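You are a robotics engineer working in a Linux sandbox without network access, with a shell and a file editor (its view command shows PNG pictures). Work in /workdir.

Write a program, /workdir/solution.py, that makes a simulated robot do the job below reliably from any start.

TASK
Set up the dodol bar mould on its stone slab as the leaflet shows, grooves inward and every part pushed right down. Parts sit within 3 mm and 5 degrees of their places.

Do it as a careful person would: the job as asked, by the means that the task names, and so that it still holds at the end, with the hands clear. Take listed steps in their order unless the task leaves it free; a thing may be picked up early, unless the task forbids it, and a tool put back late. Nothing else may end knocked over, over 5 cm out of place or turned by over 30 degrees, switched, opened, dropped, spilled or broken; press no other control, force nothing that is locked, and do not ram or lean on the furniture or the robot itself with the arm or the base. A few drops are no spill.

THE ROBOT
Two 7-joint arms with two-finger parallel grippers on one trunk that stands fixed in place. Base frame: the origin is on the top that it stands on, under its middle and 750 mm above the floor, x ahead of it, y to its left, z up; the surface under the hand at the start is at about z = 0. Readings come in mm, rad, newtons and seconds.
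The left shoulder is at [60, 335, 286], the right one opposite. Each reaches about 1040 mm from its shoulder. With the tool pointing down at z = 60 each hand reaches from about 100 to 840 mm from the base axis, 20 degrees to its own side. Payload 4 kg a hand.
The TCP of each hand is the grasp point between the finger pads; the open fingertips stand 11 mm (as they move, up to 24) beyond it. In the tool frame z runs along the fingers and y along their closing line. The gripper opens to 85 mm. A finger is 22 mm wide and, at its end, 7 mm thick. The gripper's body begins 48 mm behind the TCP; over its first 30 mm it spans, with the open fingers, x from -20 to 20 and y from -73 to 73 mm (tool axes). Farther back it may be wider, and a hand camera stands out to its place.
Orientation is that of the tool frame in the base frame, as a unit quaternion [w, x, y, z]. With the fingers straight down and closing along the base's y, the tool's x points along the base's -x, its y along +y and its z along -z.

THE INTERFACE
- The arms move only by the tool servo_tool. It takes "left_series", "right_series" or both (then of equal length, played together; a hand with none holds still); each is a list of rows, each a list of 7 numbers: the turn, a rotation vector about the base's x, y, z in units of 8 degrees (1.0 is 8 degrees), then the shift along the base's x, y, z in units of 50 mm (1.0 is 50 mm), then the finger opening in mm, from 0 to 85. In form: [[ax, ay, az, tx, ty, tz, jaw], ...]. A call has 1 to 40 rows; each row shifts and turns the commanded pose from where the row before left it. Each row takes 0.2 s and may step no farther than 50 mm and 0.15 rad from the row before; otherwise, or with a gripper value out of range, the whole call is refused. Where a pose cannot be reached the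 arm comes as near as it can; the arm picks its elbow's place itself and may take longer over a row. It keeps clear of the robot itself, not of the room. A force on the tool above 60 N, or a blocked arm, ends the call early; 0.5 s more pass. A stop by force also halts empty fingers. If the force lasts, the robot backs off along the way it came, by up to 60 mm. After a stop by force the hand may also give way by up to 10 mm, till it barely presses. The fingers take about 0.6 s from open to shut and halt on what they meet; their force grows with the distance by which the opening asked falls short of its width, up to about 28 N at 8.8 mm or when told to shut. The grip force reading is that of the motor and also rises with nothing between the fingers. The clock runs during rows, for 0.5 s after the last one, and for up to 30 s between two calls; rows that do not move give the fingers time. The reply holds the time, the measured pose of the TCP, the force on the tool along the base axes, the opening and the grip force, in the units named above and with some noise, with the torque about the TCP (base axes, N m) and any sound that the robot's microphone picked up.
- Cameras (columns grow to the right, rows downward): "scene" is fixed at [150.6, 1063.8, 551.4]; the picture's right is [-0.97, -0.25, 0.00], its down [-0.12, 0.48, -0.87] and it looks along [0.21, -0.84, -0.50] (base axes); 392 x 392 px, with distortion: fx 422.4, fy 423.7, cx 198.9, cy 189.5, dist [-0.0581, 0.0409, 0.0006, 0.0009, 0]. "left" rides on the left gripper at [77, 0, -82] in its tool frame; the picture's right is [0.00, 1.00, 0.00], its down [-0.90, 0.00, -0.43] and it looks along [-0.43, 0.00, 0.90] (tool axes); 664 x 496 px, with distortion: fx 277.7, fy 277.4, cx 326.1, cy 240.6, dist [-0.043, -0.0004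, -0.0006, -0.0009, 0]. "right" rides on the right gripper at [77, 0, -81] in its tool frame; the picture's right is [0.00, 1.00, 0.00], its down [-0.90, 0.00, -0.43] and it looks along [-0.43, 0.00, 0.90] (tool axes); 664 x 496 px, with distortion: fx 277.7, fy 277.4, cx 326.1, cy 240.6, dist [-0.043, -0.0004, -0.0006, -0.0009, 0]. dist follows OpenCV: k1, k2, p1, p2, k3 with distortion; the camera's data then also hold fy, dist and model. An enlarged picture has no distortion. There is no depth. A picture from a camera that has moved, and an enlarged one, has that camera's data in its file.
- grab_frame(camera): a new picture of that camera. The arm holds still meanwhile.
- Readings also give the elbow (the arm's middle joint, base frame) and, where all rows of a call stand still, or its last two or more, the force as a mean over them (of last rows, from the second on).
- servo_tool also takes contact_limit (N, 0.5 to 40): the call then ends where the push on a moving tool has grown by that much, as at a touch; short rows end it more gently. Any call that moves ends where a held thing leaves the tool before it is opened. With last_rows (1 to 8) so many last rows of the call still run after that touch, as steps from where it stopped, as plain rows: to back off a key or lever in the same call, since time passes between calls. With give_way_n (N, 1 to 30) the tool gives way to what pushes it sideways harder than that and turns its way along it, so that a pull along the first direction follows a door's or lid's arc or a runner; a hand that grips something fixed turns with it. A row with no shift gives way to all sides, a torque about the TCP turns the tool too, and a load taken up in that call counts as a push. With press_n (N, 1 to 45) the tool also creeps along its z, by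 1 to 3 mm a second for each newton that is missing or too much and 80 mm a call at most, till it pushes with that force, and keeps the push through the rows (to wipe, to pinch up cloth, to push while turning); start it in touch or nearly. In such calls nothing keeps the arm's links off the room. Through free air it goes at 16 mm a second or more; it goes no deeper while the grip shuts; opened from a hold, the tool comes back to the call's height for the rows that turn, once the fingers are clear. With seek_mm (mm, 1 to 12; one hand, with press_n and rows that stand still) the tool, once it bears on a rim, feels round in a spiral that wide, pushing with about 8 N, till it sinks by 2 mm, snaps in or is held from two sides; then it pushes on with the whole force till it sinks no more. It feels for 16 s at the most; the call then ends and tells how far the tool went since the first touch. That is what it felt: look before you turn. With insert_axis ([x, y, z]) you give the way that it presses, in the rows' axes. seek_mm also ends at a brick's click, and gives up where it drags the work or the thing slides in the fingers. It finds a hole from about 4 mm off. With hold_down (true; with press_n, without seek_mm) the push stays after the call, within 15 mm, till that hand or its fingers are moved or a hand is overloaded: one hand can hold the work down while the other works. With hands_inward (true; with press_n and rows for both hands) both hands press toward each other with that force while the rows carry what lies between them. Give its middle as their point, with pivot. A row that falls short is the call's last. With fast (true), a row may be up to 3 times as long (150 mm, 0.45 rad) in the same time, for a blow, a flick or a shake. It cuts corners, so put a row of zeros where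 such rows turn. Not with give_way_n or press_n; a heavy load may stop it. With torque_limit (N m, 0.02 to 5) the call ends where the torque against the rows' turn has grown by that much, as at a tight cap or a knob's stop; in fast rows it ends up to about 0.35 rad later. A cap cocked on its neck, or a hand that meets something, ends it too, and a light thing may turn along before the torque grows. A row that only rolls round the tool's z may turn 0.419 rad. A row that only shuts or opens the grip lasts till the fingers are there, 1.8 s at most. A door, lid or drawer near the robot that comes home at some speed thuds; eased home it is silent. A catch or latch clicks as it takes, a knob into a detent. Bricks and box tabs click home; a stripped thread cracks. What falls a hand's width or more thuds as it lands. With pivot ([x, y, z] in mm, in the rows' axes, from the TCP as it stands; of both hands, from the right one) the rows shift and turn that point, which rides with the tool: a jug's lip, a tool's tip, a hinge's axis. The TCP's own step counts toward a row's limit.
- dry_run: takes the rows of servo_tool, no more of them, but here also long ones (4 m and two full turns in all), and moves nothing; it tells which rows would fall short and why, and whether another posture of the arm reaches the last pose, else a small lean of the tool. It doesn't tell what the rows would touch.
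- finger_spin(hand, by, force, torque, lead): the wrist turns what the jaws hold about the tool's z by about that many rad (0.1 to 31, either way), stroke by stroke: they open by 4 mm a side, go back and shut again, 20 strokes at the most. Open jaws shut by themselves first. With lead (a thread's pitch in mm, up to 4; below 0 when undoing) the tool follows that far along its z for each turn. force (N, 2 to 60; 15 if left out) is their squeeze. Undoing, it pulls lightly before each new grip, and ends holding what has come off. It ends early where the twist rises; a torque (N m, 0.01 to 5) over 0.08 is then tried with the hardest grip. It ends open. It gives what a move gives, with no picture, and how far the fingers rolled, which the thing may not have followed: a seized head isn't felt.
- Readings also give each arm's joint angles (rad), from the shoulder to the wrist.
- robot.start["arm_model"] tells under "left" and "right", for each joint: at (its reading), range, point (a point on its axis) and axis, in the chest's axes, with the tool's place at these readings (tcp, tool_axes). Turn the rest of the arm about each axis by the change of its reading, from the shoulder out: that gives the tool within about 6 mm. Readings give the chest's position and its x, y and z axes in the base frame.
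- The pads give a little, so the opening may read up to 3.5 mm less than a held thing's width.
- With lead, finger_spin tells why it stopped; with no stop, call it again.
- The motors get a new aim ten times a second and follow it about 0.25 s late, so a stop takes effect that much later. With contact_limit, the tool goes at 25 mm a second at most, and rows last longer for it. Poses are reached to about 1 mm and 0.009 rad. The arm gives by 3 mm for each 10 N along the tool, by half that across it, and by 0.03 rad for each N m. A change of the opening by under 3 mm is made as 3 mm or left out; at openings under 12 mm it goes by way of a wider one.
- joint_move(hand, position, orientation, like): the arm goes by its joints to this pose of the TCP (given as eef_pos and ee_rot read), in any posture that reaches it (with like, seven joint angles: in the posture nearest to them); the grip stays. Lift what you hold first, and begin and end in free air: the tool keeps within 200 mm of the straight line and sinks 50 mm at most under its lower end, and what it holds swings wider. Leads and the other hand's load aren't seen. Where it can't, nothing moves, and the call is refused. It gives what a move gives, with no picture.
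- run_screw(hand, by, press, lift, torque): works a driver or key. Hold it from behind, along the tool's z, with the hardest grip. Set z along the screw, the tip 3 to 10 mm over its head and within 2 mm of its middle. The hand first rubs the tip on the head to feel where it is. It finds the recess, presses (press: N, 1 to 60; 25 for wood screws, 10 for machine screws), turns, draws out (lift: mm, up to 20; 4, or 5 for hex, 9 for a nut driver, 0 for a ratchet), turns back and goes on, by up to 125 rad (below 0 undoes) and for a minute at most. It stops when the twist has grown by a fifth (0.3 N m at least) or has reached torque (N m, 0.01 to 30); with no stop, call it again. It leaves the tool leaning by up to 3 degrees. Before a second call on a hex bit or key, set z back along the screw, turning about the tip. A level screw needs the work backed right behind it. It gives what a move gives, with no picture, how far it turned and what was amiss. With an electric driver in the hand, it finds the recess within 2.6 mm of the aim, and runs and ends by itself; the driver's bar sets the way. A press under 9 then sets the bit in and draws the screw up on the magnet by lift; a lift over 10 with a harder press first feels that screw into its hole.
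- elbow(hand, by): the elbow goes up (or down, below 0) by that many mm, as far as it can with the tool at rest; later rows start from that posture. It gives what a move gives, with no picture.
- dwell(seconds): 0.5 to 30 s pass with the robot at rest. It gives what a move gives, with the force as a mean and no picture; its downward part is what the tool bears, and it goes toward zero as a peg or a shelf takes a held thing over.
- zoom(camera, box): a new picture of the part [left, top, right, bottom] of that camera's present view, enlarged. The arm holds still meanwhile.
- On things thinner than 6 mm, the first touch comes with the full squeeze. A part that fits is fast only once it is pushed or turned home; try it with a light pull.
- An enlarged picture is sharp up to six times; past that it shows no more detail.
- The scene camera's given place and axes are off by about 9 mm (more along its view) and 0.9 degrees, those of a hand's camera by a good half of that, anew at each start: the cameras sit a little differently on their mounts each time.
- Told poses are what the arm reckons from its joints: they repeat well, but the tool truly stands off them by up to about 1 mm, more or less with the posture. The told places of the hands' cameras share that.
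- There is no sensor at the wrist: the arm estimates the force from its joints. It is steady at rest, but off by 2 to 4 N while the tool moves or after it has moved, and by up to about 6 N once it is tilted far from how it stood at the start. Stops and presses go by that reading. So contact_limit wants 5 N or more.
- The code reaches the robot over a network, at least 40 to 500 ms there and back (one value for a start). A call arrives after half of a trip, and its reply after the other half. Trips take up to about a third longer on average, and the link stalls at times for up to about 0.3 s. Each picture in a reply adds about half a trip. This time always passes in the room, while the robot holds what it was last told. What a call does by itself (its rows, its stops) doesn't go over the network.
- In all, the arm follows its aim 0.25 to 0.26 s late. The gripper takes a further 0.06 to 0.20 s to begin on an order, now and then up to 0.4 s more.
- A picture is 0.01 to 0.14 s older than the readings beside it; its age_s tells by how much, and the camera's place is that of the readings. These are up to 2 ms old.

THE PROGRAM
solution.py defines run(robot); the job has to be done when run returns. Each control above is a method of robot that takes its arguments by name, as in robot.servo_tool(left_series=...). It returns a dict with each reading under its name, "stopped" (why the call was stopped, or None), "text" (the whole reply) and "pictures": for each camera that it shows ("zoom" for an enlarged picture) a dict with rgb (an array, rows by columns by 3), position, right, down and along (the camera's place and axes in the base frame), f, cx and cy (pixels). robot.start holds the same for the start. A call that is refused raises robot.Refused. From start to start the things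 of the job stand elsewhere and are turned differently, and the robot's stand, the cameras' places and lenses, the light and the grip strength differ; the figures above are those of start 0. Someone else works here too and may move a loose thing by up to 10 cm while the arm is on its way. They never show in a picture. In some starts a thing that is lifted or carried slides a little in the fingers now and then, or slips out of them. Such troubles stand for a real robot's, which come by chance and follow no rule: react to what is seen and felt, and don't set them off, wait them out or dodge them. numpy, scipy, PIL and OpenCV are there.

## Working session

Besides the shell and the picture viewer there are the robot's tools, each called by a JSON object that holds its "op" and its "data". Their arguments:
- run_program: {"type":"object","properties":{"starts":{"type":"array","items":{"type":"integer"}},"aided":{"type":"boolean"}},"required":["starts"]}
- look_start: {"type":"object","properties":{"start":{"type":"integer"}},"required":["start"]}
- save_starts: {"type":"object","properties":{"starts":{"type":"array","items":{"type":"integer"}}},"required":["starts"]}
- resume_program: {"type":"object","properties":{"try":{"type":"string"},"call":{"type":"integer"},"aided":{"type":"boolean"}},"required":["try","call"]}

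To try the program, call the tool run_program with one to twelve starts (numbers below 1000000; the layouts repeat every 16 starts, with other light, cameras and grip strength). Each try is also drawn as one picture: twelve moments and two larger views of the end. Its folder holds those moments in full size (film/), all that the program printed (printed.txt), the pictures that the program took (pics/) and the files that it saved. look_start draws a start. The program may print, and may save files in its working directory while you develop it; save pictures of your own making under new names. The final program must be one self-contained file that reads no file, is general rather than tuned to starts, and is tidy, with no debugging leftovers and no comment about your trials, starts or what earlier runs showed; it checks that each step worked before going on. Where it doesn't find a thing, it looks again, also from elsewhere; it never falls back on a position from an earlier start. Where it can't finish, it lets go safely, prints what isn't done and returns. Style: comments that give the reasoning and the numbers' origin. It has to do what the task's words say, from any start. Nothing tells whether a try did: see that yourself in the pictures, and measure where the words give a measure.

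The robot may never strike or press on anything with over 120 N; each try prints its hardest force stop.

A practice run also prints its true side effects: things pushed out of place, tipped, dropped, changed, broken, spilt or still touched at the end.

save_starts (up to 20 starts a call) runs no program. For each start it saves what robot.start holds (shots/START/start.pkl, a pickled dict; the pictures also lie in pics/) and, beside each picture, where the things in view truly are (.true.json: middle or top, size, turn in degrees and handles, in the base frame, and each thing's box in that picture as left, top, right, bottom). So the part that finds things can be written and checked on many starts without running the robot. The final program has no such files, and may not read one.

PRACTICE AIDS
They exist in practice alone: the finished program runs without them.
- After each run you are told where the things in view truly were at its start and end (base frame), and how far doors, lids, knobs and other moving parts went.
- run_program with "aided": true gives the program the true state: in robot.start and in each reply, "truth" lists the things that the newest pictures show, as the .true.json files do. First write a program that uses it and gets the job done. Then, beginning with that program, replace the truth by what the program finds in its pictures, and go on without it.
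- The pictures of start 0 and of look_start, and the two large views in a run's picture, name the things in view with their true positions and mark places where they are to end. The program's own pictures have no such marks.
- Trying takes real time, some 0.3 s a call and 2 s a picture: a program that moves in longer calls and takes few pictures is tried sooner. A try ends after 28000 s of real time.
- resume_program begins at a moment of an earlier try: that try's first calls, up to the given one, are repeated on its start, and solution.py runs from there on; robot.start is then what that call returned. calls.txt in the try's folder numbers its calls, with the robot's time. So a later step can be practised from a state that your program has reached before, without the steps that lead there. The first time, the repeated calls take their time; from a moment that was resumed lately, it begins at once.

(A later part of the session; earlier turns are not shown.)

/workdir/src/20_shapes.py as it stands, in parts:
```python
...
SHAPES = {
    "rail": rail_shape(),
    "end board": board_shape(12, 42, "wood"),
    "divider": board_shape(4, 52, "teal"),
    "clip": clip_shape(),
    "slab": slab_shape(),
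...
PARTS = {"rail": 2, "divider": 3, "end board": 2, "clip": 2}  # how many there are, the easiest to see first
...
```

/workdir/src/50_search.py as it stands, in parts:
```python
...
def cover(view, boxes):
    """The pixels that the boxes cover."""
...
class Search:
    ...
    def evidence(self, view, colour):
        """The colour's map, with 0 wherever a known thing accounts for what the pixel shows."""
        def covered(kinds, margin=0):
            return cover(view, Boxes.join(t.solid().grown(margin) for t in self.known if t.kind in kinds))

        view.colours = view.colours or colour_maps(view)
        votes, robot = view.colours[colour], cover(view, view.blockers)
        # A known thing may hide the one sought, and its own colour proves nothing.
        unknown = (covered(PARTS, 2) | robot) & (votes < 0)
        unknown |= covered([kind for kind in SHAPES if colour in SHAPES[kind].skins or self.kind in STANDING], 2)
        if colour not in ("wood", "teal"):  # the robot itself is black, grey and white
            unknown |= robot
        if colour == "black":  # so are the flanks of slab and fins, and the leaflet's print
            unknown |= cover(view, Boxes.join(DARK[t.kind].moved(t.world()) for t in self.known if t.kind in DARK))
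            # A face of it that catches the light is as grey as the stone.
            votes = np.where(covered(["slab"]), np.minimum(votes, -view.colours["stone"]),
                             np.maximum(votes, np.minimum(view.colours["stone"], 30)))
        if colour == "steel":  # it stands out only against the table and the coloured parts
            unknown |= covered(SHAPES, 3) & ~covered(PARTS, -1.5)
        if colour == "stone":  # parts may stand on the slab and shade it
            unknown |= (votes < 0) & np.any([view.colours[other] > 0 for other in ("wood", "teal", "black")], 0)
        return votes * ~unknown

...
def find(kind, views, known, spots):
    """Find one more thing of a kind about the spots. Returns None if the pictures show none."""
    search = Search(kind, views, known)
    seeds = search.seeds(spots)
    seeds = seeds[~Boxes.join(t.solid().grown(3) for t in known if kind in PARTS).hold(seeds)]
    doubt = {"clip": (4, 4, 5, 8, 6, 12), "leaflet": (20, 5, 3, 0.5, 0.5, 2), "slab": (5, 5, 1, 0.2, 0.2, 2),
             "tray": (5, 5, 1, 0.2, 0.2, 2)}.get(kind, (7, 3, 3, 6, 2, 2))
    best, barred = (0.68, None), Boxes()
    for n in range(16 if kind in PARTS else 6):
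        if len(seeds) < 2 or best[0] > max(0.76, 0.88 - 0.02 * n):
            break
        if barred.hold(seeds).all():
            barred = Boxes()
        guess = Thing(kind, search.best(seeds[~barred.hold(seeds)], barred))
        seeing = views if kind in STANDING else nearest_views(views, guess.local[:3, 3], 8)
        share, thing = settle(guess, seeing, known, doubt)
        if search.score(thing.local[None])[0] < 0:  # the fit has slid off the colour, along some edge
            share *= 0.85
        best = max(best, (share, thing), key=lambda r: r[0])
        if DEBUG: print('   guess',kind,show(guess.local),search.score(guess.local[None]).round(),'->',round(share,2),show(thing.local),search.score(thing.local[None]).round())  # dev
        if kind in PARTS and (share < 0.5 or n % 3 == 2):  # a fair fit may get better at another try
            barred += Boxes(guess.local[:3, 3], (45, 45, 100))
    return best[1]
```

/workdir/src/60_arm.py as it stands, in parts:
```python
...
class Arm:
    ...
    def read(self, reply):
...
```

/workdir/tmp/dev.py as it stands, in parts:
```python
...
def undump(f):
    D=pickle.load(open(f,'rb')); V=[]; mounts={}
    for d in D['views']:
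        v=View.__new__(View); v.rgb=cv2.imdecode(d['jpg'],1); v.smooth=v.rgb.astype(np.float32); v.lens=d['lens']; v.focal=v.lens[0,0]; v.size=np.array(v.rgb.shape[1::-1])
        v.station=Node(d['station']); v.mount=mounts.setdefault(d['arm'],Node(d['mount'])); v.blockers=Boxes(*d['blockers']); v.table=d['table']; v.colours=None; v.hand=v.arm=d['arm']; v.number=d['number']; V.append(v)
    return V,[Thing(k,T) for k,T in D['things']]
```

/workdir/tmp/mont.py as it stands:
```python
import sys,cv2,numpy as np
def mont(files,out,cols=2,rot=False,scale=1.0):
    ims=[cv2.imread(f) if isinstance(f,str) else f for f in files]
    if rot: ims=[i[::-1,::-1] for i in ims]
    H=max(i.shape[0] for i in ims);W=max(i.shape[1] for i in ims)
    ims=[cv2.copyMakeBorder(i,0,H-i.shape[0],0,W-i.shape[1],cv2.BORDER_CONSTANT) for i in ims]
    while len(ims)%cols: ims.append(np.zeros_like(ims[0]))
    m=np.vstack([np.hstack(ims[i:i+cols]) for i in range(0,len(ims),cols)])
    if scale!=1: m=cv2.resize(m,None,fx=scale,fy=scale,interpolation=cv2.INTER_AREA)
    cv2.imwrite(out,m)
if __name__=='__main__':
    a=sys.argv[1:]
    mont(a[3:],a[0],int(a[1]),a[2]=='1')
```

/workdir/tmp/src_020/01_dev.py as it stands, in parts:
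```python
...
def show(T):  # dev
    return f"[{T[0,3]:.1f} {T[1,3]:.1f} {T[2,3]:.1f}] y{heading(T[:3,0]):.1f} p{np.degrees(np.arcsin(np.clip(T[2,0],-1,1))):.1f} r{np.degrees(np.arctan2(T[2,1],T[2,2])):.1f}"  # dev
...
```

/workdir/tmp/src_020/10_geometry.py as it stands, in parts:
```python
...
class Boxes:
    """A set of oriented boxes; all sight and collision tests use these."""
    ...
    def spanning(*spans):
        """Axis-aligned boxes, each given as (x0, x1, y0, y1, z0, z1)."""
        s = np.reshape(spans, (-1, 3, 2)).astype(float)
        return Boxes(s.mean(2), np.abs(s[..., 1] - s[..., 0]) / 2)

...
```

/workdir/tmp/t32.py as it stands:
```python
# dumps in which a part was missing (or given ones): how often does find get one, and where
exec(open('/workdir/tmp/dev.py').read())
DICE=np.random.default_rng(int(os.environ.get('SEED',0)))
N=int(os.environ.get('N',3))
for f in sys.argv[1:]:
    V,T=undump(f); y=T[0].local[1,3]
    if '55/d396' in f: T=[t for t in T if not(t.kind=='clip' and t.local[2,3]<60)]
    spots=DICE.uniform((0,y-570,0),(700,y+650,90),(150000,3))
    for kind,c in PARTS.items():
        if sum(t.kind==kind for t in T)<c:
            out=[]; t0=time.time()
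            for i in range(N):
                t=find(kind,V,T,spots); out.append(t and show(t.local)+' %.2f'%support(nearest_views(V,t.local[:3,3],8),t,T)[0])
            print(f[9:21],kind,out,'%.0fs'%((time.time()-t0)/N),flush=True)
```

```bash
cd /workdir && cat src/40_vision.py src/30_kinematics.py; cat tmp/dev.py | head -80; cat tmp/t33.py
```

```text
# ---------------------------------------------------------------------------
# Measuring: the models' edges are laid onto the edges in the pictures.
# ---------------------------------------------------------------------------
class Node:
    """A pose that a fit may adjust, given relative to its parent."""

    def __init__(self, local, parent=None):
        self.local, self.parent = local, parent

    def world(self):
        return self.local if self.parent is None else self.parent.world() @ self.local

    def lineage(self):
        return [(self, self.world())] + ([] if self.parent is None else self.parent.lineage())

    def hang_on(self, parent):
        """Ride on another parent (or on none) from now on, without moving."""
        self.local = self.world() if parent is None else inverse(parent.world()) @ self.world()
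        self.parent = parent


class Thing(Node):
    def __init__(self, kind, local, parent=None):
        super().__init__(local, parent)
        self.kind, self.shape = kind, SHAPES[kind]
        self.slot = None  # its place in the mould, once it is there

    def solid(self):
        return self.shape.solid.moved(self.world())


class View:
    """A picture. station is the tool's pose when it was taken, mount the camera's pose on the tool."""

    def __init__(self, picture, station, mount, blockers):
        self.lens = np.array([[picture["f"], 0, picture["cx"]], [0, picture.get("fy", picture["f"]), picture["cy"]], Z])
        self.focal, self.size = picture["f"], np.array(picture["rgb"].shape[1::-1])
        straight = cv2.initUndistortRectifyMap(self.lens, np.array(picture.get("dist", np.zeros(5)), float), None,
                                               self.lens, self.size.tolist(), cv2.CV_32FC1)
        self.smooth = cv2.remap(cv2.GaussianBlur(picture["rgb"][..., :3].astype(np.float32), (0, 0), 0.7), *straight,
                                cv2.INTER_LINEAR, borderMode=cv2.BORDER_REPLICATE)
        self.station, self.mount, self.blockers = station, mount, blockers
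        self.table = self.colours = None  # the table's tints in it, and the colour maps once they are needed

    def camera(self):
        return self.station.world() @ self.mount.local

    def project(self, points):
        """Pixels and depths of base-frame points; those behind the lens fall outside the picture."""
        M = self.lens @ inverse(self.camera())[:3]
        if points.size == 0:
            return points[..., :2], points[..., 2]
        pixels = cv2.perspectiveTransform(points.reshape(1, -1, 3).astype(float), M).reshape(*points.shape[:-1], 2)
        depth = points @ M[2, :3] + M[2, 3]
        pixels[depth <= 15] = -1e4
        return pixels, depth

    def inside(self, pixels, margin=0):
        within = np.abs(pixels - (self.size - 1) / 2) <= (self.size - 1) / 2 - margin
        return within[..., 0] & within[..., 1]

    def sample(self, image, pixels):
        return cv2.remap(image, pixels.astype(np.float32), None, cv2.INTER_LINEAR, borderMode=cv2.BORDER_REPLICATE)


# Wood on the wooden table differs in tint rather than in brightness, so tint counts more.
CONTRASTS = np.array([[0.33, 0.33, 0.33], [1.5, -1.5, 0], [0, 1.5, -1.5]])


class Match:
    """The visible edge points of a thing in a view, each with the picture's edge nearest to it."""

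    def __init__(self, view, thing, others, reach):
        self.view, self.thing = view, thing
        self.choose_points(others)
        if len(self.points):
            self.search(reach)

    def choose_points(self, others):
        view, shape, T = self.view, self.thing.shape, self.thing.world()
        eye = view.camera()[:3, 3]
        sight = carry(inverse(T), eye) - shape.points
        scale = view.focal / length(sight)  # pixels per mm
        sight = unit(sight)
        across = cross(shape.tangents, sight)
        facing = np.einsum("nkj,nj->nk", shape.normals, sight)
        spaced = shape.ranks < shape.SPACING * scale * length(across) / 5  # one in 5 pixels
        i = np.nonzero(spaced & ((facing > 0).any(1) | (shape.sides != 0)))[0]
        across, facing, scale, middle = unit(across[i]), facing[i], scale[i], unit(shape.normals[i].sum(1))
        # A rounded edge shows as its outline, or with both faces in sight as a crease on its middle.
        crease = (facing > 0).all(1)
        outward = across * np.where(shape.sides[i] != 0, shape.sides[i], np.sign((across * middle).sum(1)))[:, None]
        local = shape.points[i] + shape.radii[i, None] * np.where(crease[:, None], middle, outward)
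        points = carry(T, local)
        pixels, _ = view.project(points)
        k = np.nonzero(view.inside(pixels, 5))[0]
        k = k[~(shape.core.moved(T) + others + view.blockers).hides(points[k], eye)]
        way = unit(view.project(points[k] + 0.1 * shape.tangents[i[k]] @ T[:3, :3].T)[0] - pixels[k])
        self.points, self.pixels, self.scale, self.crease = local[k], pixels[k], scale[k], crease[k]
        self.way, self.normal = way, way[:, ::-1] * [-1, 1]
        # Doubt, in pixels: of the picture, of the model, of a crease's place on its
        # rounding, and of two edges that a narrow face brings close together.
        narrow = np.maximum(facing[k], 0) * shape.widths[i[k]] * self.scale[:, None]
        self.doubt = np.sqrt(0.3 ** 2 + self.scale ** 2 * (0.08 ** 2 + (0.5 * self.crease * shape.radii[i[k]]) ** 2)
                             + ((narrow * np.exp(-(narrow / 4) ** 2)) ** 2).sum(1))

    def search(self, reach):
        """Find the edge within reach (mm) across each point, to a fraction of a pixel."""
        self.reach = np.clip(reach * self.scale, 2.0, 30.0)
        most = int(self.reach.max()) + 3
        steps = np.arange(-most, most + 1.0)
        line = self.pixels[:, None] + steps[:, None] * self.normal[:, None]
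        profile = sum(self.view.sample(self.view.smooth, line + s * self.way[:, None]) for s in (-1.5, 0, 1.5)) / 3
        slope = (profile[:, 2:] - profile[:, :-2]) / 2
        strength = np.sqrt(cv2.transform(cv2.transform(slope, CONTRASTS) ** 2, np.ones((1, 3))))
        before, here, after = strength[:, :-2], strength[:, 1:-1], strength[:, 2:]
        steps = steps[2:-2]
        merit = np.sqrt(here) * np.exp(-(steps / self.reach[:, None]) ** 2)
        merit[(here < before) | (here <= after) | (np.abs(steps) > self.reach[:, None] + 0.5)] = 0
        at = np.arange(len(merit)), merit.argmax(1)
        bend = np.minimum(before[at] - 2 * here[at] + after[at], -1e-6)
        self.offset = steps[at[1]] + np.clip(0.5 * (before[at] - after[at]) / bend, -0.5, 0.5)
        # Grain and noise reach about 2.5 grey levels a pixel; a clear edge has 8 or more.
        self.trust = np.clip((here[at] - 2.5) / 5.5, 0, 1) * (merit[at] > 0)
        self.found = self.pixels + self.offset[:, None] * self.normal
        # Steel on a white board shows no edge where the picture is washed out.
        self.glare = self.thing.shape.steel.hold(self.points) & (profile[:, most - 1:most + 2].min((1, 2)) > 244)


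def fit(views, things, free, reaches, around=(), begun=None):
    """Adjust the free nodes till the things' edges lie on the pictures' edges.

    free maps each node to its doubt: three mm and three degrees about its pose in begun, or its present one.
    reaches (mm) narrow the edge search round by round; the things in around only hide others.
    Returns the covariance of each free node.
    """
    slot = {node: slice(6 * i, 6 * i + 6) for i, node in enumerate(free)}
    begun = begun or {node: node.local for node in free}
    stiffness = np.concatenate([np.r_[d[:3], np.radians(d[3:])] for d in free.values()]) ** -2.0
    for reach in reaches:
        matches = match_all(views, things, around, reach)
        for width in (0.6, 0.35, 0.25):
            H = np.diag(stiffness)
            b = -stiffness * np.concatenate([to_vector(inverse(begun[n]) @ n.local) for n in free])
            for m in matches:
                camera = m.view.camera()
                points = carry(m.thing.world(), m.points)
                pixels, depth = m.view.project(points)
                miss = ((pixels - m.found) * m.normal).sum(1)
                ray = carry(inverse(camera), points)[:, :2] / depth[:, None]
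                pull = np.c_[m.normal, -(m.normal * ray).sum(1)] @ camera[:3, :3].T * (m.view.focal / depth)[:, None]
                J = np.zeros((len(miss), len(b)))
                for sign, line in ((1, m.thing.lineage()), (-1, m.view.station.lineage() + [(m.view.mount, camera)])):
                    for node, T in line:
                        if node in slot:
                            g = sign * pull @ T[:3, :3]
                            J[:, slot[node]] += np.c_[g, cross(carry(inverse(T), points), g)]
                # Neighbouring points err together, so about eight of them count as one.
                cut = np.maximum(width * m.reach, 2 * m.doubt)
                weight = m.trust / m.doubt ** 2 / 8 / (1 + (miss / cut) ** 2) ** 2
                H += J.T @ (weight[:, None] * J)
                b -= J.T @ (weight * miss)
            step = np.linalg.solve(H, b)
            for node in free:
                node.local = node.local @ from_vector(step[slot[node]])
    covariance = np.linalg.inv(H)
    return {node: covariance[s, s] for node, s in slot.items()}


def match_all(views, things, around, reach):
    cores = {t: t.shape.core.moved(t.world()) for t in (*things, *around)}
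    matches = []
    for thing in things:
        others = Boxes.join(c for t, c in cores.items() if t is not thing)
        matches += [Match(view, thing, others, reach) for view in views]
    return [m for m in matches if len(m.points)]


def support(views, thing, around=(), slack=0.4):
    """The share of a thing's visible edge points that lie on an edge (within slack mm), and their number."""
    hits = []
    for m in match_all(views, [thing], around, 2 * slack):
        hit = np.minimum(2 * m.trust, 1) * (np.abs(m.offset) < 0.6 + slack * m.scale + m.doubt)
        hits += hit[~m.glare].tolist()
    return sum(hits) / max(len(hits), 1), len(hits)


def thrown(T, doubt):
    """A random pose within the doubt about T."""
    return T @ from_vector(0.8 * DICE.normal(size=6) * np.r_[doubt[:3], np.radians(doubt[3:])])


def best_fit(views, thing, free, reaches, around=(), tries=8, enough=0.93):
    """A fit can catch on a neighbouring edge, so it starts anew from elsewhere within the doubt till it is good."""
    begun, best = {node: node.local for node in free}, (-1, None)
    for attempt in range(tries):
        for node, doubt in free.items():
            node.local = thrown(begun[node], doubt) if attempt else begun[node]
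        fit(views, [thing], free, reaches, around, begun)
        share = support(views, thing, around)[0]
        if share > best[0]:
            best = share, {node: node.local for node in free}
        if share >= enough:
            break
    for node in free:
        node.local = best[1][node]
    return best[0]


class Chain:
    """Kinematics of one arm, from the joint axes that the robot tells."""

    def __init__(self, model, chest):
        self.limits = np.array(model["range"])
        self.points = carry(chest, model["point"])
        self.axes = unit(np.array(model["axis"]) @ chest[:3, :3].T)
        self.tool = chest @ pose(model["tcp"], Rotation.from_matrix(np.array(model["tool_axes"]).T).as_matrix())
        # Restate the model for all readings at zero: the arm then stands straight
        # up, and its axes lie along z and y by turns.
        frames = self.frames(-np.array(model["at"]))
        self.points = np.array([carry(F, p) for F, p in zip(frames, self.points)])
        self.axes = np.array([F[:3, :3] @ a for F, a in zip(frames, self.axes)])
        self.tool = frames[-1] @ self.tool
        self.signs = np.sign(self.axes[np.arange(7), [2, 1, 2, 1, 2, 1, 2]])
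        self.shoulder = np.r_[self.points[0, :2], self.points[1, 2]]
        self.upper, self.fore = np.diff(self.points[[1, 3, 5], 2])
        self.wrist_in_tool = carry(inverse(self.tool), self.points[5])

    def frames(self, q):
        F, frames = np.eye(4), []
        for point, axis, angle in zip(self.points, self.axes, q):
            R = rodrigues(axis * angle)
            F = F @ pose(point - R @ point, R)
            frames.append(F)
        return frames

    def forward(self, q):
        """Tool pose and the places of shoulder, elbow and wrist."""
        F = self.frames(q)
        return F[6] @ self.tool, np.array([carry(F[i], self.points[i]) for i in (1, 3, 5)])

    def postures(self, T, swivel):
        """Joint angles that reach T with joint 3 at swivel (0: elbow straight up)."""
        wrist = carry(T, self.wrist_in_tool)
        aim, q = wrist.copy(), np.zeros(7)
        for _ in range(3):  # later rounds take out the few mm by which the axes miss each other
            d = aim - self.shoulder
            cosine = (d @ d - self.upper ** 2 - self.fore ** 2) / (2 * self.upper * self.fore)
            if abs(cosine) >= 1:
                return []
            bend = np.arccos(cosine)
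            out, side = self.fore * np.sin(bend) * np.array([np.cos(swivel), np.sin(swivel)])
            if np.hypot(*d[:2]) <= abs(side):
                return []
            ahead = np.sqrt(d[:2] @ d[:2] - side ** 2)
            q[:4] = self.signs[:4] * [np.arctan2(d[1], d[0]) - np.arctan2(side, ahead),
                                      np.arctan2(ahead, d[2]) - np.arctan2(out, self.upper + self.fore * cosine),
                                      swivel, bend]
            F = self.frames(q[:4])[3]
            aim += wrist - carry(F, self.points[5])
        M = F[:3, :3].T @ T[:3, :3] @ self.tool[:3, :3].T
        euler = np.array([np.arctan2(M[1, 2], M[0, 2]), np.arccos(np.clip(M[2, 2], -1, 1)),
                          np.arctan2(M[2, 1], -M[2, 0])])
        both = [euler, euler * [1, -1, 1] + [np.pi, 0, np.pi]]
        return [np.r_[q[:4], (self.signs[4:] * e + np.pi) % (2 * np.pi) - np.pi] for e in both]

    def slack(self, q):
        """How far (rad) each joint is from its nearer stop."""
        return np.minimum(q - self.limits[:, 0], self.limits[:, 1] - q)


import sys,pickle,time,glob,os
DEBUG=os.environ.get("DEBUG")
sys.path.insert(0,'/workdir/tmp')
from mont import mont
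for f in sorted(glob.glob('/workdir/src/*.py')): exec(compile(open(f).read(),f,'exec'))
np.set_printoptions(precision=2,suppress=True,linewidth=170)
def qpose(r,h):
    q=r[h+'_ee_rot']; return pose(r[h+'_eef_pos'],Rotation.from_quat([*q[1:],q[0]]).as_matrix())
def cpose(p): return pose(p['position'],Rotation.from_matrix(np.c_[p['right'],p['down'],p['along']]).as_matrix())
NOM=pose((76.85,0,-81.4),np.c_[[0,1,0],[-np.cos(np.radians(25.5)),0,-np.sin(np.radians(25.5))],[-np.sin(np.radians(25.5)),0,np.cos(np.radians(25.5))]])
def mkview(pic,r,h,mounts,station=None):
    st=station or Node(cpose(pic)@inverse(NOM)); o='left' if h=='right' else 'right'
    bl=(finger_boxes(r[h+'_gripper_width'])+PALM).grown(3).moved(st.local)+(finger_boxes(r[o+'_gripper_width'])+PALM+WRIST+CAMERAS).grown(3).moved(qpose(r,o))
    bl+=Boxes.spanning((12,108,282,378,0,330),(12,108,-378,-282,0,330),(-30,85,-55,55,0,600))
    v=View(pic,st,mounts[h],bl); v.hand=h; v.rgb=np.clip(v.smooth,0,255).astype(np.uint8); v.reading=r; return v
def load(s):
    D=pickle.load(open(f'/workdir/data/s{s}.pkl','rb')); mounts={h:Node(NOM.copy()) for h in('left','right')}
    return D,mounts,[mkview(l['picture'],l['reading'],l['hand'],mounts) for l in D['log']]
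def overlay(v,things,around=(),k=1,boxes=None,reach=1):
    im=cv2.resize(v.rgb[:,:,::-1],None,fx=k,fy=k,interpolation=cv2.INTER_CUBIC)
    P=lambda p:tuple(np.round(((p+.5)*k-.5)*8).astype(int).tolist())
    for m in match_all([v],things,around,reach):
        for p,o,t,d,sc in zip(m.pixels,m.offset,m.trust,m.doubt,m.scale):
            cv2.circle(im,P(p),8,(0,255,0) if t>.3 and abs(o)<.6+.2*sc else (0,0,255),-1,cv2.LINE_AA,3)
    if boxes is not None:
        for c in boxes.corners():
            for i in range(8):
                for b in (1,2,4):
                    if not i&b:
                        p,_=v.project(np.linspace(c[i],c[i|b],8))
                        for a,bb in zip(p,p[1:]):
                            if v.inside(a,-50) and v.inside(bb,-50): cv2.line(im,P(a),P(bb),(255,255,0),1,cv2.LINE_AA,3)
    return im
def desc(T):
    return f"[{T[0,3]:.1f} {T[1,3]:.1f} {T[2,3]:.1f}] yaw {heading(T[:3,0]):.1f} pitch {np.degrees(np.arcsin(T[2,0])):.1f} roll {np.degrees(np.arctan2(T[2,1],T[2,2])):.1f}"
KIND={'grooved side rail':'rail','end board':'end board','mould divider':'divider','tie clip':'clip','stone mould slab':'slab','bar mould parts board':'tray','bar mould leaflet':'leaflet'}
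def edge_offsets(V,thing,around=(),reach=2,minn=8):
    sh=thing.shape; T=thing.world(); from scipy.spatial import cKDTree
    key=np.round(np.c_[sh.tangents,sh.normals.reshape(-1,6),sh.points-(sh.points*sh.tangents).sum(1)[:,None]*sh.tangents],1)
    gid=np.r_[0,np.cumsum(np.abs(np.diff(key,axis=0)).max(1)>.05)]
    tree=cKDTree(sh.points); rows={}
    for m in match_all(V,[thing],around,reach):
        P=carry(T,m.points); g=np.stack([((m.view.project(P+.01*T[:3,k])[0]-m.pixels)*m.normal).sum(1)/.01 for k in range(3)],1)
        for j,gg,o,t,d,c in zip(gid[tree.query(m.points)[1]],g,m.offset,m.trust,m.doubt,m.crease):
            if t>.5: rows.setdefault(j,[]).append([*gg/d,o/d,c])
    for j,r in sorted(rows.items()):
        r=np.array(r)
        if len(r)<minn: continue
        w=np.ones(len(r))
        for _ in range(6):
            A=r[:,:3]; H=A.T@(w[:,None]*A)+np.eye(3)*2; x=np.linalg.solve(H,A.T@(w*r[:,3])); w=1/(1+(r[:,3]-A@x)**2)
        p=sh.points[gid==j]
        print('  ',p[0],p[-1],len(r),'off',x,'sd',np.sqrt(np.diag(np.linalg.inv(H))*4).round(1),'crease %.1f'%r[:,4].mean())
def loadgt(s):
    D,M,V=load(s); G=pickle.load(open(f'/workdir/data/gt{s}.pkl','rb'))
    for h in M: M[h].local=G['M'][h]
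    for v,st in zip(V,G['st']): v.station.local=st
    return D,M,V,[Thing(k,l) for k,l in G['T']],G['leaf']
def ortho(V,T,hx,hy,k=2,grid=20):
    xs=np.arange(-hx,hx,1/k); ys=np.arange(hy,-hy,-1/k); gx,gy=np.meshgrid(xs,ys); P=carry(T,np.stack([gx,gy,0*gx],-1)); out=[]
    for v in V:
        px,_=v.project(P); im=v.sample(v.rgb.astype(np.float32),px); im[~v.inside(px)|(px[...,1]>290)&(np.abs(px[...,0]-326)>70)|(px[...,1]>420)]=np.nan; out.append(im)
    import warnings
    with warnings.catch_warnings():
        warnings.simplefilter('ignore'); im=np.nan_to_num(np.nanmedian(out,0)).astype(np.uint8)[:,:,::-1].copy()
    if grid:
        for x in range(-int(hx//grid)*grid,int(hx),grid): cv2.line(im,(int((x+hx)*k),0),(int((x+hx)*k),8 if x%100 else 25),(0,0,255),1)
        for y in range(-int(hy//grid)*grid,int(hy),grid): cv2.line(im,(0,int((hy-y)*k)),(8 if y%100 else 25,int((hy-y)*k)),(0,0,255),1)
    return im
def colourise(V,sy=0):
    last={}
    for v in V:
        t=table_tints(v,(sy-500,sy+500)); last[v.hand]=t if t is not None else last[v.hand]; v.table=last[v.hand]; v.colours=colour_maps(v)
def symdiff(kind,A,B):
    S={'rail':[np.eye(4),turn(Y,180)],'clip':[np.eye(4),turn(Z,180)],'leaflet':[np.eye(4)],'slab':[np.eye(4),turn(Z,180)],'tray':[np.eye(4),turn(Z,180)]}.get(kind,[np.eye(4),turn(X,180),turn(Y,180),turn(Z,180)])
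    return min((apart(A@s,B) for s in S),key=lambda d:d[0]+d[1])

def undump(f):
    D=pickle.load(open(f,'rb')); V=[]; mounts={}
    for d in D['views']:
exec(open('/workdir/tmp/dev.py').read())
V,T=undump(sys.argv[1]); kind=sys.argv[2]; x,y,z,yw,pi,ro=eval(sys.argv[3]); P=shift(x,y,z)@turn(Z,yw)@turn(Y,-pi)@turn(X,ro); p=P[:3,3]
T=[t for t in T if not(t.kind==kind and length(t.local[:3,3]-p)<8)]
S=Search(kind,V,T); sh,t=settle(Thing(kind,P),nearest_views(V,p,8),T,(2,2,2,3,2,2),rounds=2); print(sh,show(t.local),'colour score',S.score(t.local[None]))
spots=DICE.uniform((0,T[0].local[1,3]-570,0),(700,T[0].local[1,3]+650,90),(150000,3)); seeds=S.seeds(spots); seeds=seeds[~Boxes.join(t.solid().grown(3) for t in T).hold(seeds)]
print('seeds',len(seeds),'near',(length(seeds-carry(t.local,8*Z))<25).sum())
barred=Boxes()
for i in range(8):
    if barred.hold(seeds).all(): break
    G=S.best(seeds[~barred.hold(seeds)],barred); print(show(G),S.score(G[None]).round()); barred+=Boxes(G[:3,3],(45,45,100))
ims=[]
for v in nearest_views(V,p,8):
    c=v.project(p[None])[0][0]; i=V.index(v)
    cut=lambda im,k:cv2.getRectSubPix(im,(200*k//1,150*k),tuple(map(float,c*k)))
    m=cv2.resize(cut(cv2.cvtColor((S.maps[os.environ.get("C") or next(iter(S.maps))][i].astype(int)+128).astype(np.uint8),cv2.COLOR_GRAY2BGR),1),(200,150))
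    ims.append(np.vstack([cut(overlay(v,[t],T,k=2),2)[:,50:350],np.pad(m,((0,0),(50,50),(0,0)))]))
ims+=[ims[0]*0]*(8-len(ims))
cv2.imwrite('/workdir/tmp/m.jpg',np.vstack([np.hstack(ims[:4]),np.hstack(ims[4:])]))
```

```bash
cd /workdir && python - <<'E'
import re
p='src/50_search.py'; s=open(p).read()
s=s.replace('''        if colour == "steel":  # it stands out only against the table and the coloured parts
            unknown |= covered(SHAPES, 3) & ~covered(PARTS, -1.5)
''','''        if colour == "steel":  # it stands out only against the coloured parts and the table, short of its grey walls
            y = next(t.local[1, 3] for t in self.known if t.kind == "slab")
            table = Boxes.spanning(*((x, x + 130, y - 480, y + 480, 0, 0) for x in range(80, 600, 130)))
            unknown |= covered(SHAPES, 3) & ~covered(PARTS, -1.5) | ~cover(view, table)
''')
open(p,'w').write(s)
E
cat > tmp/hard.sh <<'E'
export OMP_NUM_THREADS=1 OPENBLAS_NUM_THREADS=1; cd /workdir
python tmp/t32.py runs/016_start22/d183_stock.pkl runs/020_start48/d336_stock.pkl runs/020_start50/d{207,341,368}_stock.pkl runs/020_start54/d096_stock.pkl runs/021_start67/d660_stock.pkl > tmp/o1 2>&1 &
python tmp/t32.py runs/020_start50/d411_stock.pkl runs/020_start51/d{295,351}_stock.pkl runs/020_start59/d146_stock.pkl runs/020_start55/d396_stock.pkl runs/021_start69/d602_stock.pkl runs/021_start70/d548_stock.pkl > tmp/o2 2>&1; wait; cat tmp/o1 tmp/o2
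E
time bash tmp/hard.sh
```

```text
start22/d183 clip ['[388.4 157.6 25.3] y104.8 p0.1 r0.2 0.92', '[388.4 157.6 25.3] y104.8 p0.2 r0.2 0.91', '[388.4 157.6 25.3] y-75.2 p-0.0 r-0.3 0.93'] 3s
start48/d336 clip ['[410.5 398.5 29.9] y-14.5 p-3.8 r0.5 0.89', '[474.5 205.9 44.3] y85.6 p-0.1 r-9.8 0.75', None] 23s
start50/d207 clip ['[260.8 -35.4 63.3] y-73.5 p-21.3 r-0.6 0.93', '[260.8 -35.5 63.3] y-73.5 p-21.3 r0.2 0.93', '[260.5 -35.6 62.4] y106.6 p20.0 r-5.0 0.89'] 4s
start50/d341 clip ['[261.5 -28.2 65.1] y-63.0 p-22.4 r4.5 0.96', '[261.4 -28.0 64.8] y-63.1 p-23.3 r4.9 0.96', '[261.4 -28.0 64.8] y-63.1 p-23.3 r4.9 0.96'] 13s
start50/d368 clip ['[261.4 -28.0 64.8] y-63.1 p-23.2 r4.8 0.96', '[261.4 -28.0 64.7] y-63.1 p-23.3 r4.8 0.96', '[261.4 -28.0 64.7] y-63.1 p-23.3 r5.0 0.96'] 14s
start54/d096 end board [None, '[438.3 -236.1 54.4] y101.4 p-27.2 r91.1 0.89', '[438.3 -236.2 54.5] y-78.6 p27.3 r88.9 0.89'] 8s
start67/d660 clip ['[503.1 -3.0 17.0] y-102.9 p0.4 r-175.1 0.97', '[503.1 -3.0 17.0] y-102.9 p0.4 r-175.4 0.97', '[503.0 -3.1 17.1] y77.2 p-0.2 r175.5 0.97'] 2s
start50/d411 clip [None, '[258.0 -20.9 67.3] y-62.4 p-26.6 r5.6 0.95', '[258.0 -20.9 67.3] y-62.4 p-26.6 r5.8 0.95'] 17s
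start51/d295 clip ['[489.5 -0.2 10.1] y82.7 p0.2 r97.5 0.91', None, '[489.4 2.8 11.3] y83.4 p4.3 r95.7 0.90'] 11s
start51/d351 clip ['[519.7 -9.6 7.3] y77.6 p-1.9 r91.5 0.82', '[519.7 -9.3 7.7] y77.9 p-1.3 r90.7 0.82', '[519.6 -9.7 7.3] y78.2 p-3.1 r96.4 0.82'] 9s
start59/d146 divider ['[287.2 -350.2 25.7] y81.9 p-0.3 r87.8 0.98', None, '[287.5 -350.3 25.4] y-98.2 p0.5 r89.5 0.98'] 12s
start55/d396 clip ['[400.4 16.9 48.8] y-66.8 p38.0 r-34.1 0.93', '[447.6 -102.2 43.0] y88.3 p1.1 r-178.4 0.84', '[447.7 -101.7 43.0] y88.2 p1.0 r-178.3 0.84'] 18s
start69/d602 clip ['[374.0 138.2 15.9] y18.4 p-1.3 r-95.3 0.91', '[374.0 138.1 16.0] y18.4 p-1.3 r-95.7 0.90', '[374.0 138.2 15.9] y18.4 p-1.3 r-95.4 0.91'] 5s
start70/d548 clip ['[287.4 -40.7 18.4] y-145.2 p0.1 r179.7 0.99', '[287.1 -40.9 18.3] y34.8 p-0.1 r-179.2 0.99', '[287.2 -40.8 18.3] y-145.3 p0.0 r179.2 0.99'] 7s
real	3m59.027s
user	6m55.794s
sys	0m5.322s
```

```bash
cd /workdir && export OMP_NUM_THREADS=1 && C=steel python tmp/t33.py runs/020_start55/d396_stock.pkl clip "(447.6,-102.2,43,88.3,1.1,-178.4)"; python - <<'E'
exec(open('/workdir/tmp/dev.py').read())
V,T=undump('runs/020_start55/d396_stock.pkl')
for t in T: print(t.kind,show(t.local))
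E
```

```text
0 [447.6 -102.2 43.0] y88.3 p1.1 r-178.4 colour score [-58.55]
seeds 473 near 0
[407.4 7.1 57.0] y107.4 p-9.9 r144.0 [5154.]
[416.4 -38.9 72.7] y-75.2 p9.6 r154.8 [3834.]
[354.8 -220.5 35.8] y17.3 p0.7 r-57.1 [2490.]
[371.2 -66.8 84.0] y-140.7 p1.0 r0.0 [2492.]
[332.1 -112.6 76.7] y82.5 p2.2 r147.0 [2474.]
[503.1 -668.1 40.6] y-12.0 p-7.0 r-44.6 [1233.]
[401.1 -218.2 35.9] y-155.4 p1.2 r82.9 [2194.]
[447.5 -163.0 39.2] y-92.5 p-0.2 r13.1 [1430.]
slab [377.2 -106.2 27.6] y-92.1 p0.0 r0.0
rail [322.3 -104.0 48.8] y-92.2 p0.0 r-0.6
rail [432.6 -107.8 49.0] y88.0 p-0.1 r-0.1
end board [380.0 -24.1 48.6] y-2.0 p0.1 r-0.0
divider [379.0 -66.5 54.1] y-2.1 p-0.0 r-0.2
divider [377.5 -105.9 54.1] y-2.0 p-0.1 r-0.4
end board [374.0 -188.1 49.1] y-1.7 p0.0 r-0.5
clip [374.0 -211.6 75.2] y-1.8 p0.2 r-0.7
divider [376.0 -144.7 54.2] y-1.9 p-0.0 r-0.3
leaflet [541.3 -152.3 6.9] y-91.6 p0.2 r-30.0
tray [329.7 229.6 8.2] y-178.0 p-0.0 r0.0
rests [329.7 229.6 8.2] y2.0 p0.0 r-0.0
tray [343.2 -447.3 9.6] y1.2 p0.0 r-0.2
fins [343.2 -447.3 9.6] y1.2 p0.0 r-0.2
clip [449.2 -54.9 43.7] y87.7 p-0.1 r-179.3
```

View /workdir/tmp/m.jpg

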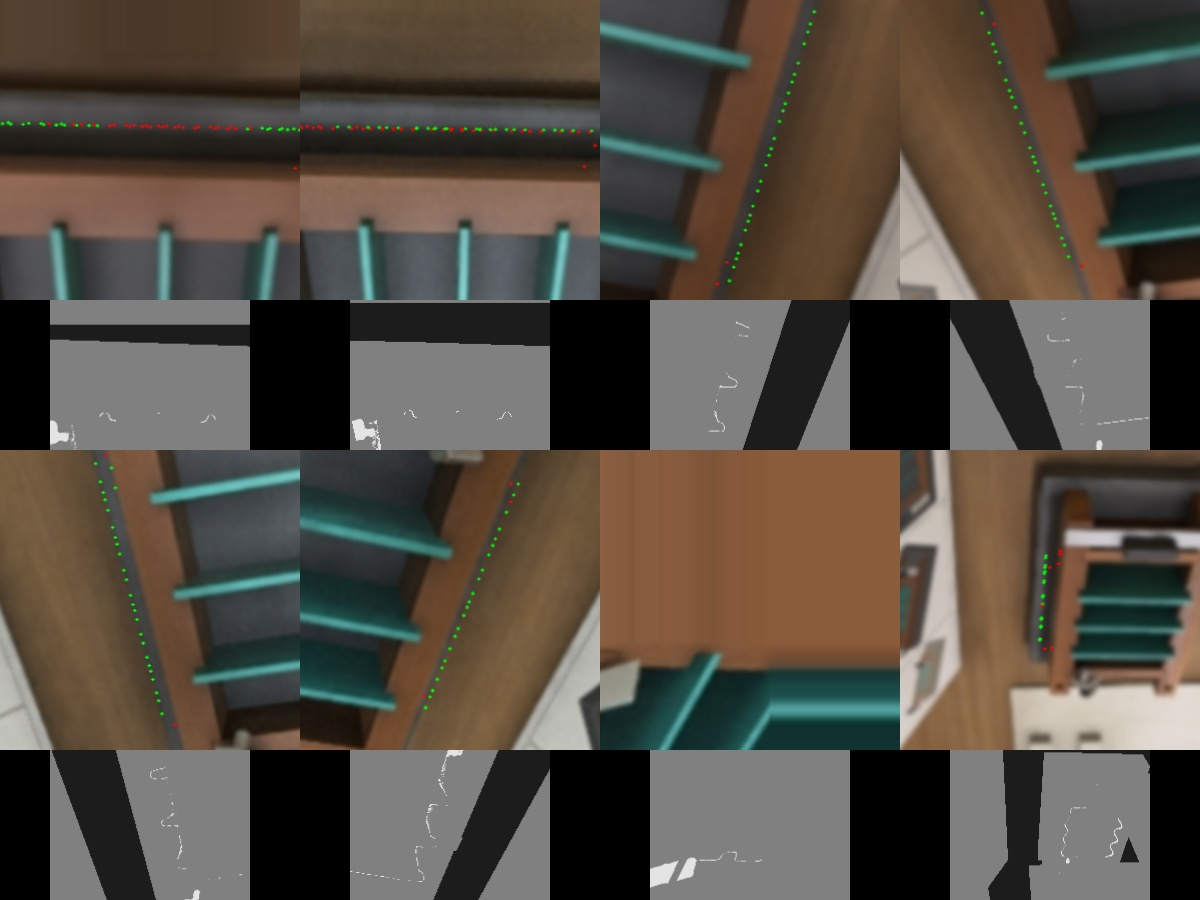

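```bash
cd /workdir && sed -i 's/            share \*= 0.85\n//' src/50_search.py && python - <<'E'
p='src/50_search.py'; s=open(p).read()
s=s.replace('''along some edge
            share *= 0.85''','''along some edge
            share *= 0.75''')
open(p,'w').write(s)
E
cat tmp/brief.sh; grep -n "" runs/021_start68/log.txt | tail -25 | cut -c1-190; tail -12 runs/021_start68/printed.txt
```

```text
# brief.sh runs/015*  : unusual lines of the logs
for d in "$@"; do echo "== $d"; python - "$d" <<'EOP'
import sys,re
for l in open(sys.argv[1]+'/log.txt'):
    w=l[l.index(']')+1:].split() if l.startswith('[') and ']' in l else []
    if not w: continue
    k=w[0]; out=False
    nums=[float(x) for x in re.findall(r'-?\d+\.?\d*',l[l.index(']')+1:].replace('float32',''))]
    if k in('drag','push','pushed','ground','drop','refused','stopped:','sought','FAILED','handover','posture','slow','no'): out=True
    if k=='calibrated' and nums[0]<.93: out=True
    if k=='found' and nums[-2]<.84: out=True
    if k=='seated' and (nums[0]<.9 or max(map(abs,nums[1:4]))>1.2): out=True
    if k=='held' and (nums[0]<.8 or max(map(abs,nums[1:]))>2): out=True
    if k=='placed' and (nums[0]<.7 or sum(x*x for x in nums[1:4])>1.7**2): out=True
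    if k=='slab' and nums[0]<.7: out=True
    if k=='sees' and nums[1]>40 and nums[0]<(.75 if w[1]=='True' else .55): out=True
    if k=='pressed' and (nums[0]>1.5 or abs(nums[1])>15 or abs(nums[2])>15): out=True
    if out: print(l.rstrip()[:170])
EOP
done
63:[  472 p64]    miss [-0.03 -0.11 28.88 -0.03 -0.71 28.94] aim-told [ 0.37 -0.04  0.22] fit [-0.39  0.13 -0.99]
64:[  472 p64] drop misalign rail [2.59 0.59 0.  ]
65:[  473 p64]    stopped: left servo_tool stopped in row 4 (left hand): the force on the tool changed by as much as was asked; the commanded pose now lies on the row's line, as far along as
66:[  473 p64]    entered -1.7 [-1.5 -0.4  1.2] [ 1.16 -0.78 23.3  -0.33 -0.07 -0.23]
67:[  475 p64]    stopped: left servo_tool stopped in row 1 (left hand): it sank and bears again, or is held from two sides; the commanded pose is now the measured one
68:[  475 p64]    sought -24.49 [-1.5 -2.6  2.7] [ 1.99 -0.08  0.51 -0.5  -0.23  0.09] t: 476.2
69:left_eef_pos: [435.9, 4.8, 69.5]
70:left_ee_rot: [0.001, 0.736, -0.677, -0.004]
71:left_contact_force: [-1.5, -2.6, 2.7]
72:left_mean force: [-1.93, 0.01, 4.89]
73:left_wrist_torque: [0.66, -0.14, -0.05]
74:left_gripper_width: 20.0
75:left_finger_force: 40.6
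76:left_joint angles: [0.691, 0.723, -0.031, 1.637, 0
77:[  475 p64]    down 0.51 [-3.8 -0.4  6.2] [ 1.99 -0.08  0.51 -0.5  -0.23  0.09]
78:[  476 p64]    pressed 0.51 [-6.9  2.8 19.9] [ 1.98 -0.24  0.51 -0.66 -0.22  0.09]
79:[  479 p66]    seated 1.0 [-0.58 -0.8   0.32 -0.7  -0.01  0.16]
80:[  482 p66]    posture differs right [-0.36  0.01 -0.37 -0.01  0.    0.   -0.02]
81:[  485 p66] pick rail [201.9 379.6 30.0] y-74.8 p0.0 r-0.8 left cost 5.36 grasp [-51.9 0.0 20.1] y180.0 p-30.0 r180.0 36
82:[  489 p67]    sees True rail 0.98 99 [202.5 378.9 30.0] y-75.0 p0.2 r0.0
83:[  489 p67]    sees False clip 0.82 54
84:[  491 p68]    sees True rail 0.99 99 [202.5 379.2 30.0] y-75.0 p-0.1 r0.0
85:[  491 p68]    sees False clip 0.94 29
86:[  493 p68]    gripped 20.0 [-0.1 -2.3  0.9]
87:[  494 p68] drop slab belief [-31.03 -62.74   0.  ]
  File "solution.py", line 2084, in work
    self.add_part(self.next_kind())
    ~~~~~~~~~~~~~^^^^^^^^^^^^^^^^^^
  File "solution.py", line 2050, in add_part
    self.set_in(arm)
    ~~~~~~~~~~~^^^^^
  File "<string>", line 37, in set_in
  File "solution.py", line 1922, in set_in
    part.local, slot, entry = part.local @ setting.symmetry, setting.slot, ENTRY[part.kind]
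                                           ^^^^^^^^^^^^^^^^
AttributeError: 'NoneType' object has no attribute 'symmetry'
Not in place: 1 x rail, 2 x end board, 3 x divider, 2 x clip
```

```bash
cd /workdir && grep -v "slow\|posture\|no view\|placed\|furniture\|sees False\|likely" runs/021_start71/log.txt | awk '/drop.* clip/{f=1} f' | cut -c1-170 | head -70; ls runs/021_start71/*.pkl
```

```text
[  809 p164] drop clip [464.1 -0.2 134.6] y10.4 p-2.3 r0.2
[  810 p164] FAILED test drop
 [ 742.65 1200.    750.  ]]
[  953 p180] found clip [447.8 -114.3 41.5] y88.5 p0.5 r-173.0 (0.8452709490510852, 208)
[  955 p180] pick clip [476.6 254.5 25.5] y159.8 p8.0 r2.7 left cost 0.03 grasp [0.0 -0.0 27.0] y-0.0 p-0.0 r180.0 28
[  968 p181]    sees True clip 0.99 99 [476.9 254.1 25.5] y159.9 p8.0 r1.2
[  970 p182]    sees True clip 0.99 99 [477.0 253.9 25.4] y159.7 p7.9 r1.6
[  971 p182]    gripped 12.0 [ 1.7 -0.8  2. ]
[  973 p182] set clip left [374.5 -210.0 73.8] y-1.9 p0.1 r-0.0 tool [374.5 -210.0 100.8] y178.1 p-0.1 r-180.0
[  980 p182] drop clip [452.8 -92.8 126.3] y86.7 p2.9 r0.6
[  981 p182] FAILED test drop
 [ 742.65 1200.    750.  ]]
[ 1078 p198] found clip [531.8 -83.6 7.3] y88.9 p1.8 r-84.2 (0.7899467777550858, 362)
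[ 1087 p198] push clip [447.9 -115.6 41.1] y88.6 p1.1 r-178.9 right 0 [469.7 -40.0 70.9] y178.6 p25.0 r-160.0 [ 31.92 -94.77   0.  ]
[ 1100 p198]    stopped: right servo_tool stopped in row 3 (right hand): the force on the tool changed by as much as was asked; the commanded pose now lies on the row's l
[ 1101 p198] FAILED no grasp fitted the clip where it lay
 [ 742.65 1200.    750.  ]]
[ 1173 p214] found clip [537.8 -84.3 15.9] y86.5 p-2.6 r-174.5 (0.7912682101005963, 359)
[ 1197 p214] push clip [447.6 -117.1 41.6] y88.8 p1.1 r-178.9 right 0 [456.6 -179.6 77.5] y-1.2 p-0.0 r160.0 [36.24 93.2   0.  ]
[ 1210 p214]    pushed [35.61 93.19  0.3 ] [-0.1 -1.4  2.3]
[ 1211 p214] FAILED no grasp fitted the clip where it lay
 [ 742.65 1200.    750.  ]]
[ 1272 p230] push clip [447.5 -117.6 41.8] y88.7 p1.3 r-178.4 right 0 [461.1 -37.4 70.8] y88.7 p-25.0 r-160.0 [ 31.99 -94.75   0.  ]
[ 1280 p230]    stopped: right servo_tool stopped in row 3 (right hand): the force on the tool changed by as much as was asked; the commanded pose now lies on the row's l
[ 1281 p230] FAILED no grasp fitted the clip where it lay
 [ 742.65 1200.    750.  ]]
[ 1360 p246] push clip [447.6 -118.4 41.6] y88.7 p1.1 r-179.0 right 0 [461.0 -188.4 66.5] y88.7 p-25.0 r-160.0 [36.33 93.17  0.  ]
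[ 1372 p246]    pushed [35.67 92.76 -0.23] [0.2 0.6 1.9]
[ 1373 p246] FAILED no grasp fitted the clip where it lay
 [ 742.65 1200.    750.  ]]
[ 1438 p262] push clip [447.7 -118.3 41.3] y88.6 p0.8 r-178.2 right 0 [459.8 -191.0 60.4] y88.6 p-25.0 r-160.0 [36.5 93.1  0. ]
[ 1446 p262]    pushed [36.08 92.46 -0.13] [-1.2 -1.1  2.9]
[ 1447 p262] FAILED no grasp fitted the clip where it lay
 [ 742.65 1200.    750.  ]]
[ 1511 p278] push clip [447.5 -118.3 41.6] y88.6 p1.1 r-179.0 right 0 [460.1 -40.8 61.5] y-1.4 p-0.0 r180.0 [ 31.97 -94.75   0.  ]
[ 1523 p278]    pushed [ 31.09 -95.07  -0.53] [-0.2 -0.1  2.4]
[ 1525 p278] FAILED no grasp fitted the clip where it lay
 [ 742.65 1200.    750.  ]]
[ 1702 p306] push clip [539.8 -87.1 12.8] y88.8 p1.0 r178.4 left 0 [532.9 -9.0 28.0] y-91.2 p-0.0 r180.0 [-36.21 -93.21   0.  ]
[ 1715 p306]    pushed [-36.6  -93.19  -0.01] [0.3 0.4 0.3]
[ 1716 p306] FAILED no grasp fitted the clip where it lay
 [ 742.65 1200.    750.  ]]
[ 1766 p322] found clip [497.6 -139.2 9.3] y-110.8 p-2.5 r100.1 (0.8568309266528074, 411)
[ 1797 p322] found clip [529.6 -149.8 21.6] y-84.3 p-9.2 r-60.4 (0.8227819389399679, 374)
[ 1799 p322] pick clip [529.5 -149.8 21.6] y-84.3 p-9.2 r-60.5 right cost 11.17 grasp [49.0 -26.2 -3.0] y-150.0 p0.0 r90.0 13
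[ 1809 p323]    sees True clip 0.81 99 [528.1 -149.9 20.8] y-84.2 p-9.2 r-61.0
[ 1811 p324]    sees True clip 0.74 99 [528.6 -150.3 21.0] y-84.1 p-9.2 r-62.2
[ 1812 p324]    gripped 4.1 [-0.4  1.   4.5]
[ 1814 p324] handover [364.6 -27.3 196.2] y180.0 p-0.4 r135.0 [-0.0 0.0 27.0] y180.0 p-0.0 r180.0
[ 1820 p326]    held 0.52 [ 1.45  0.2   0.11 -0.25 -0.44 -2.69]
[ 1821 p326]    held 0.86 [ 1.88  7.41 -0.81  0.11  0.03 -6.25]
[ 1824 p328]    held 0.83 [ 0.35 -0.11  0.31 -3.34 -0.55 -0.11]
[ 1826 p328]    gripped 0.0 [ 1.4 -1.   3.4]
[ 1826 p328] FAILED the fingers shut to 0.0 mm on the clip, not to 12 mm
[ 1828 p328] FAILED there is no free place for the clip
[ 1829 p328] FAILED there is no free place for the clip
[ 1829 p328] FAILED there is no free place for the clip
[ 1829 p328] FAILED there is no free place for the clip
[ 1829 p328] FAILED there is no free place for the clip
[ 1835 p328]    stopped: right servo_tool stopped in row 3 (right hand): the force on the tool changed by as much as was asked; the commanded pose now lies on the row's l
runs/021_start71/d018_stock.pkl
runs/021_start71/d038_stock.pkl
runs/021_start71/d074_stock.pkl
runs/021_start71/d092_stock.pkl
runs/021_start71/d114_stock.pkl
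runs/021_start71/d162_stock.pkl
runs/021_start71/d180_stock.pkl
runs/021_start71/d198_stock.pkl
runs/021_start71/d214_stock.pkl
runs/021_start71/d230_stock.pkl
runs/021_start71/d246_stock.pkl
runs/021_start71/d262_stock.pkl
runs/021_start71/d278_stock.pkl
runs/021_start71/d306_stock.pkl
runs/021_start71/d322_stock.pkl
```

```bash
cd /workdir && ls runs/021_start71/v32*; python tmp/mont.py tmp/m.jpg 2 0 runs/021_start71/v324_pick.jpg runs/021_start71/v325_pass.jpg runs/021_start71/v326_pass.jpg runs/021_start71/v328_pass.jpg
```

```text
runs/021_start71/v323_pick.jpg
runs/021_start71/v324_pick.jpg
runs/021_start71/v325_pass.jpg
runs/021_start71/v326_pass.jpg
runs/021_start71/v327_pass.jpg
runs/021_start71/v328_pass.jpg
```

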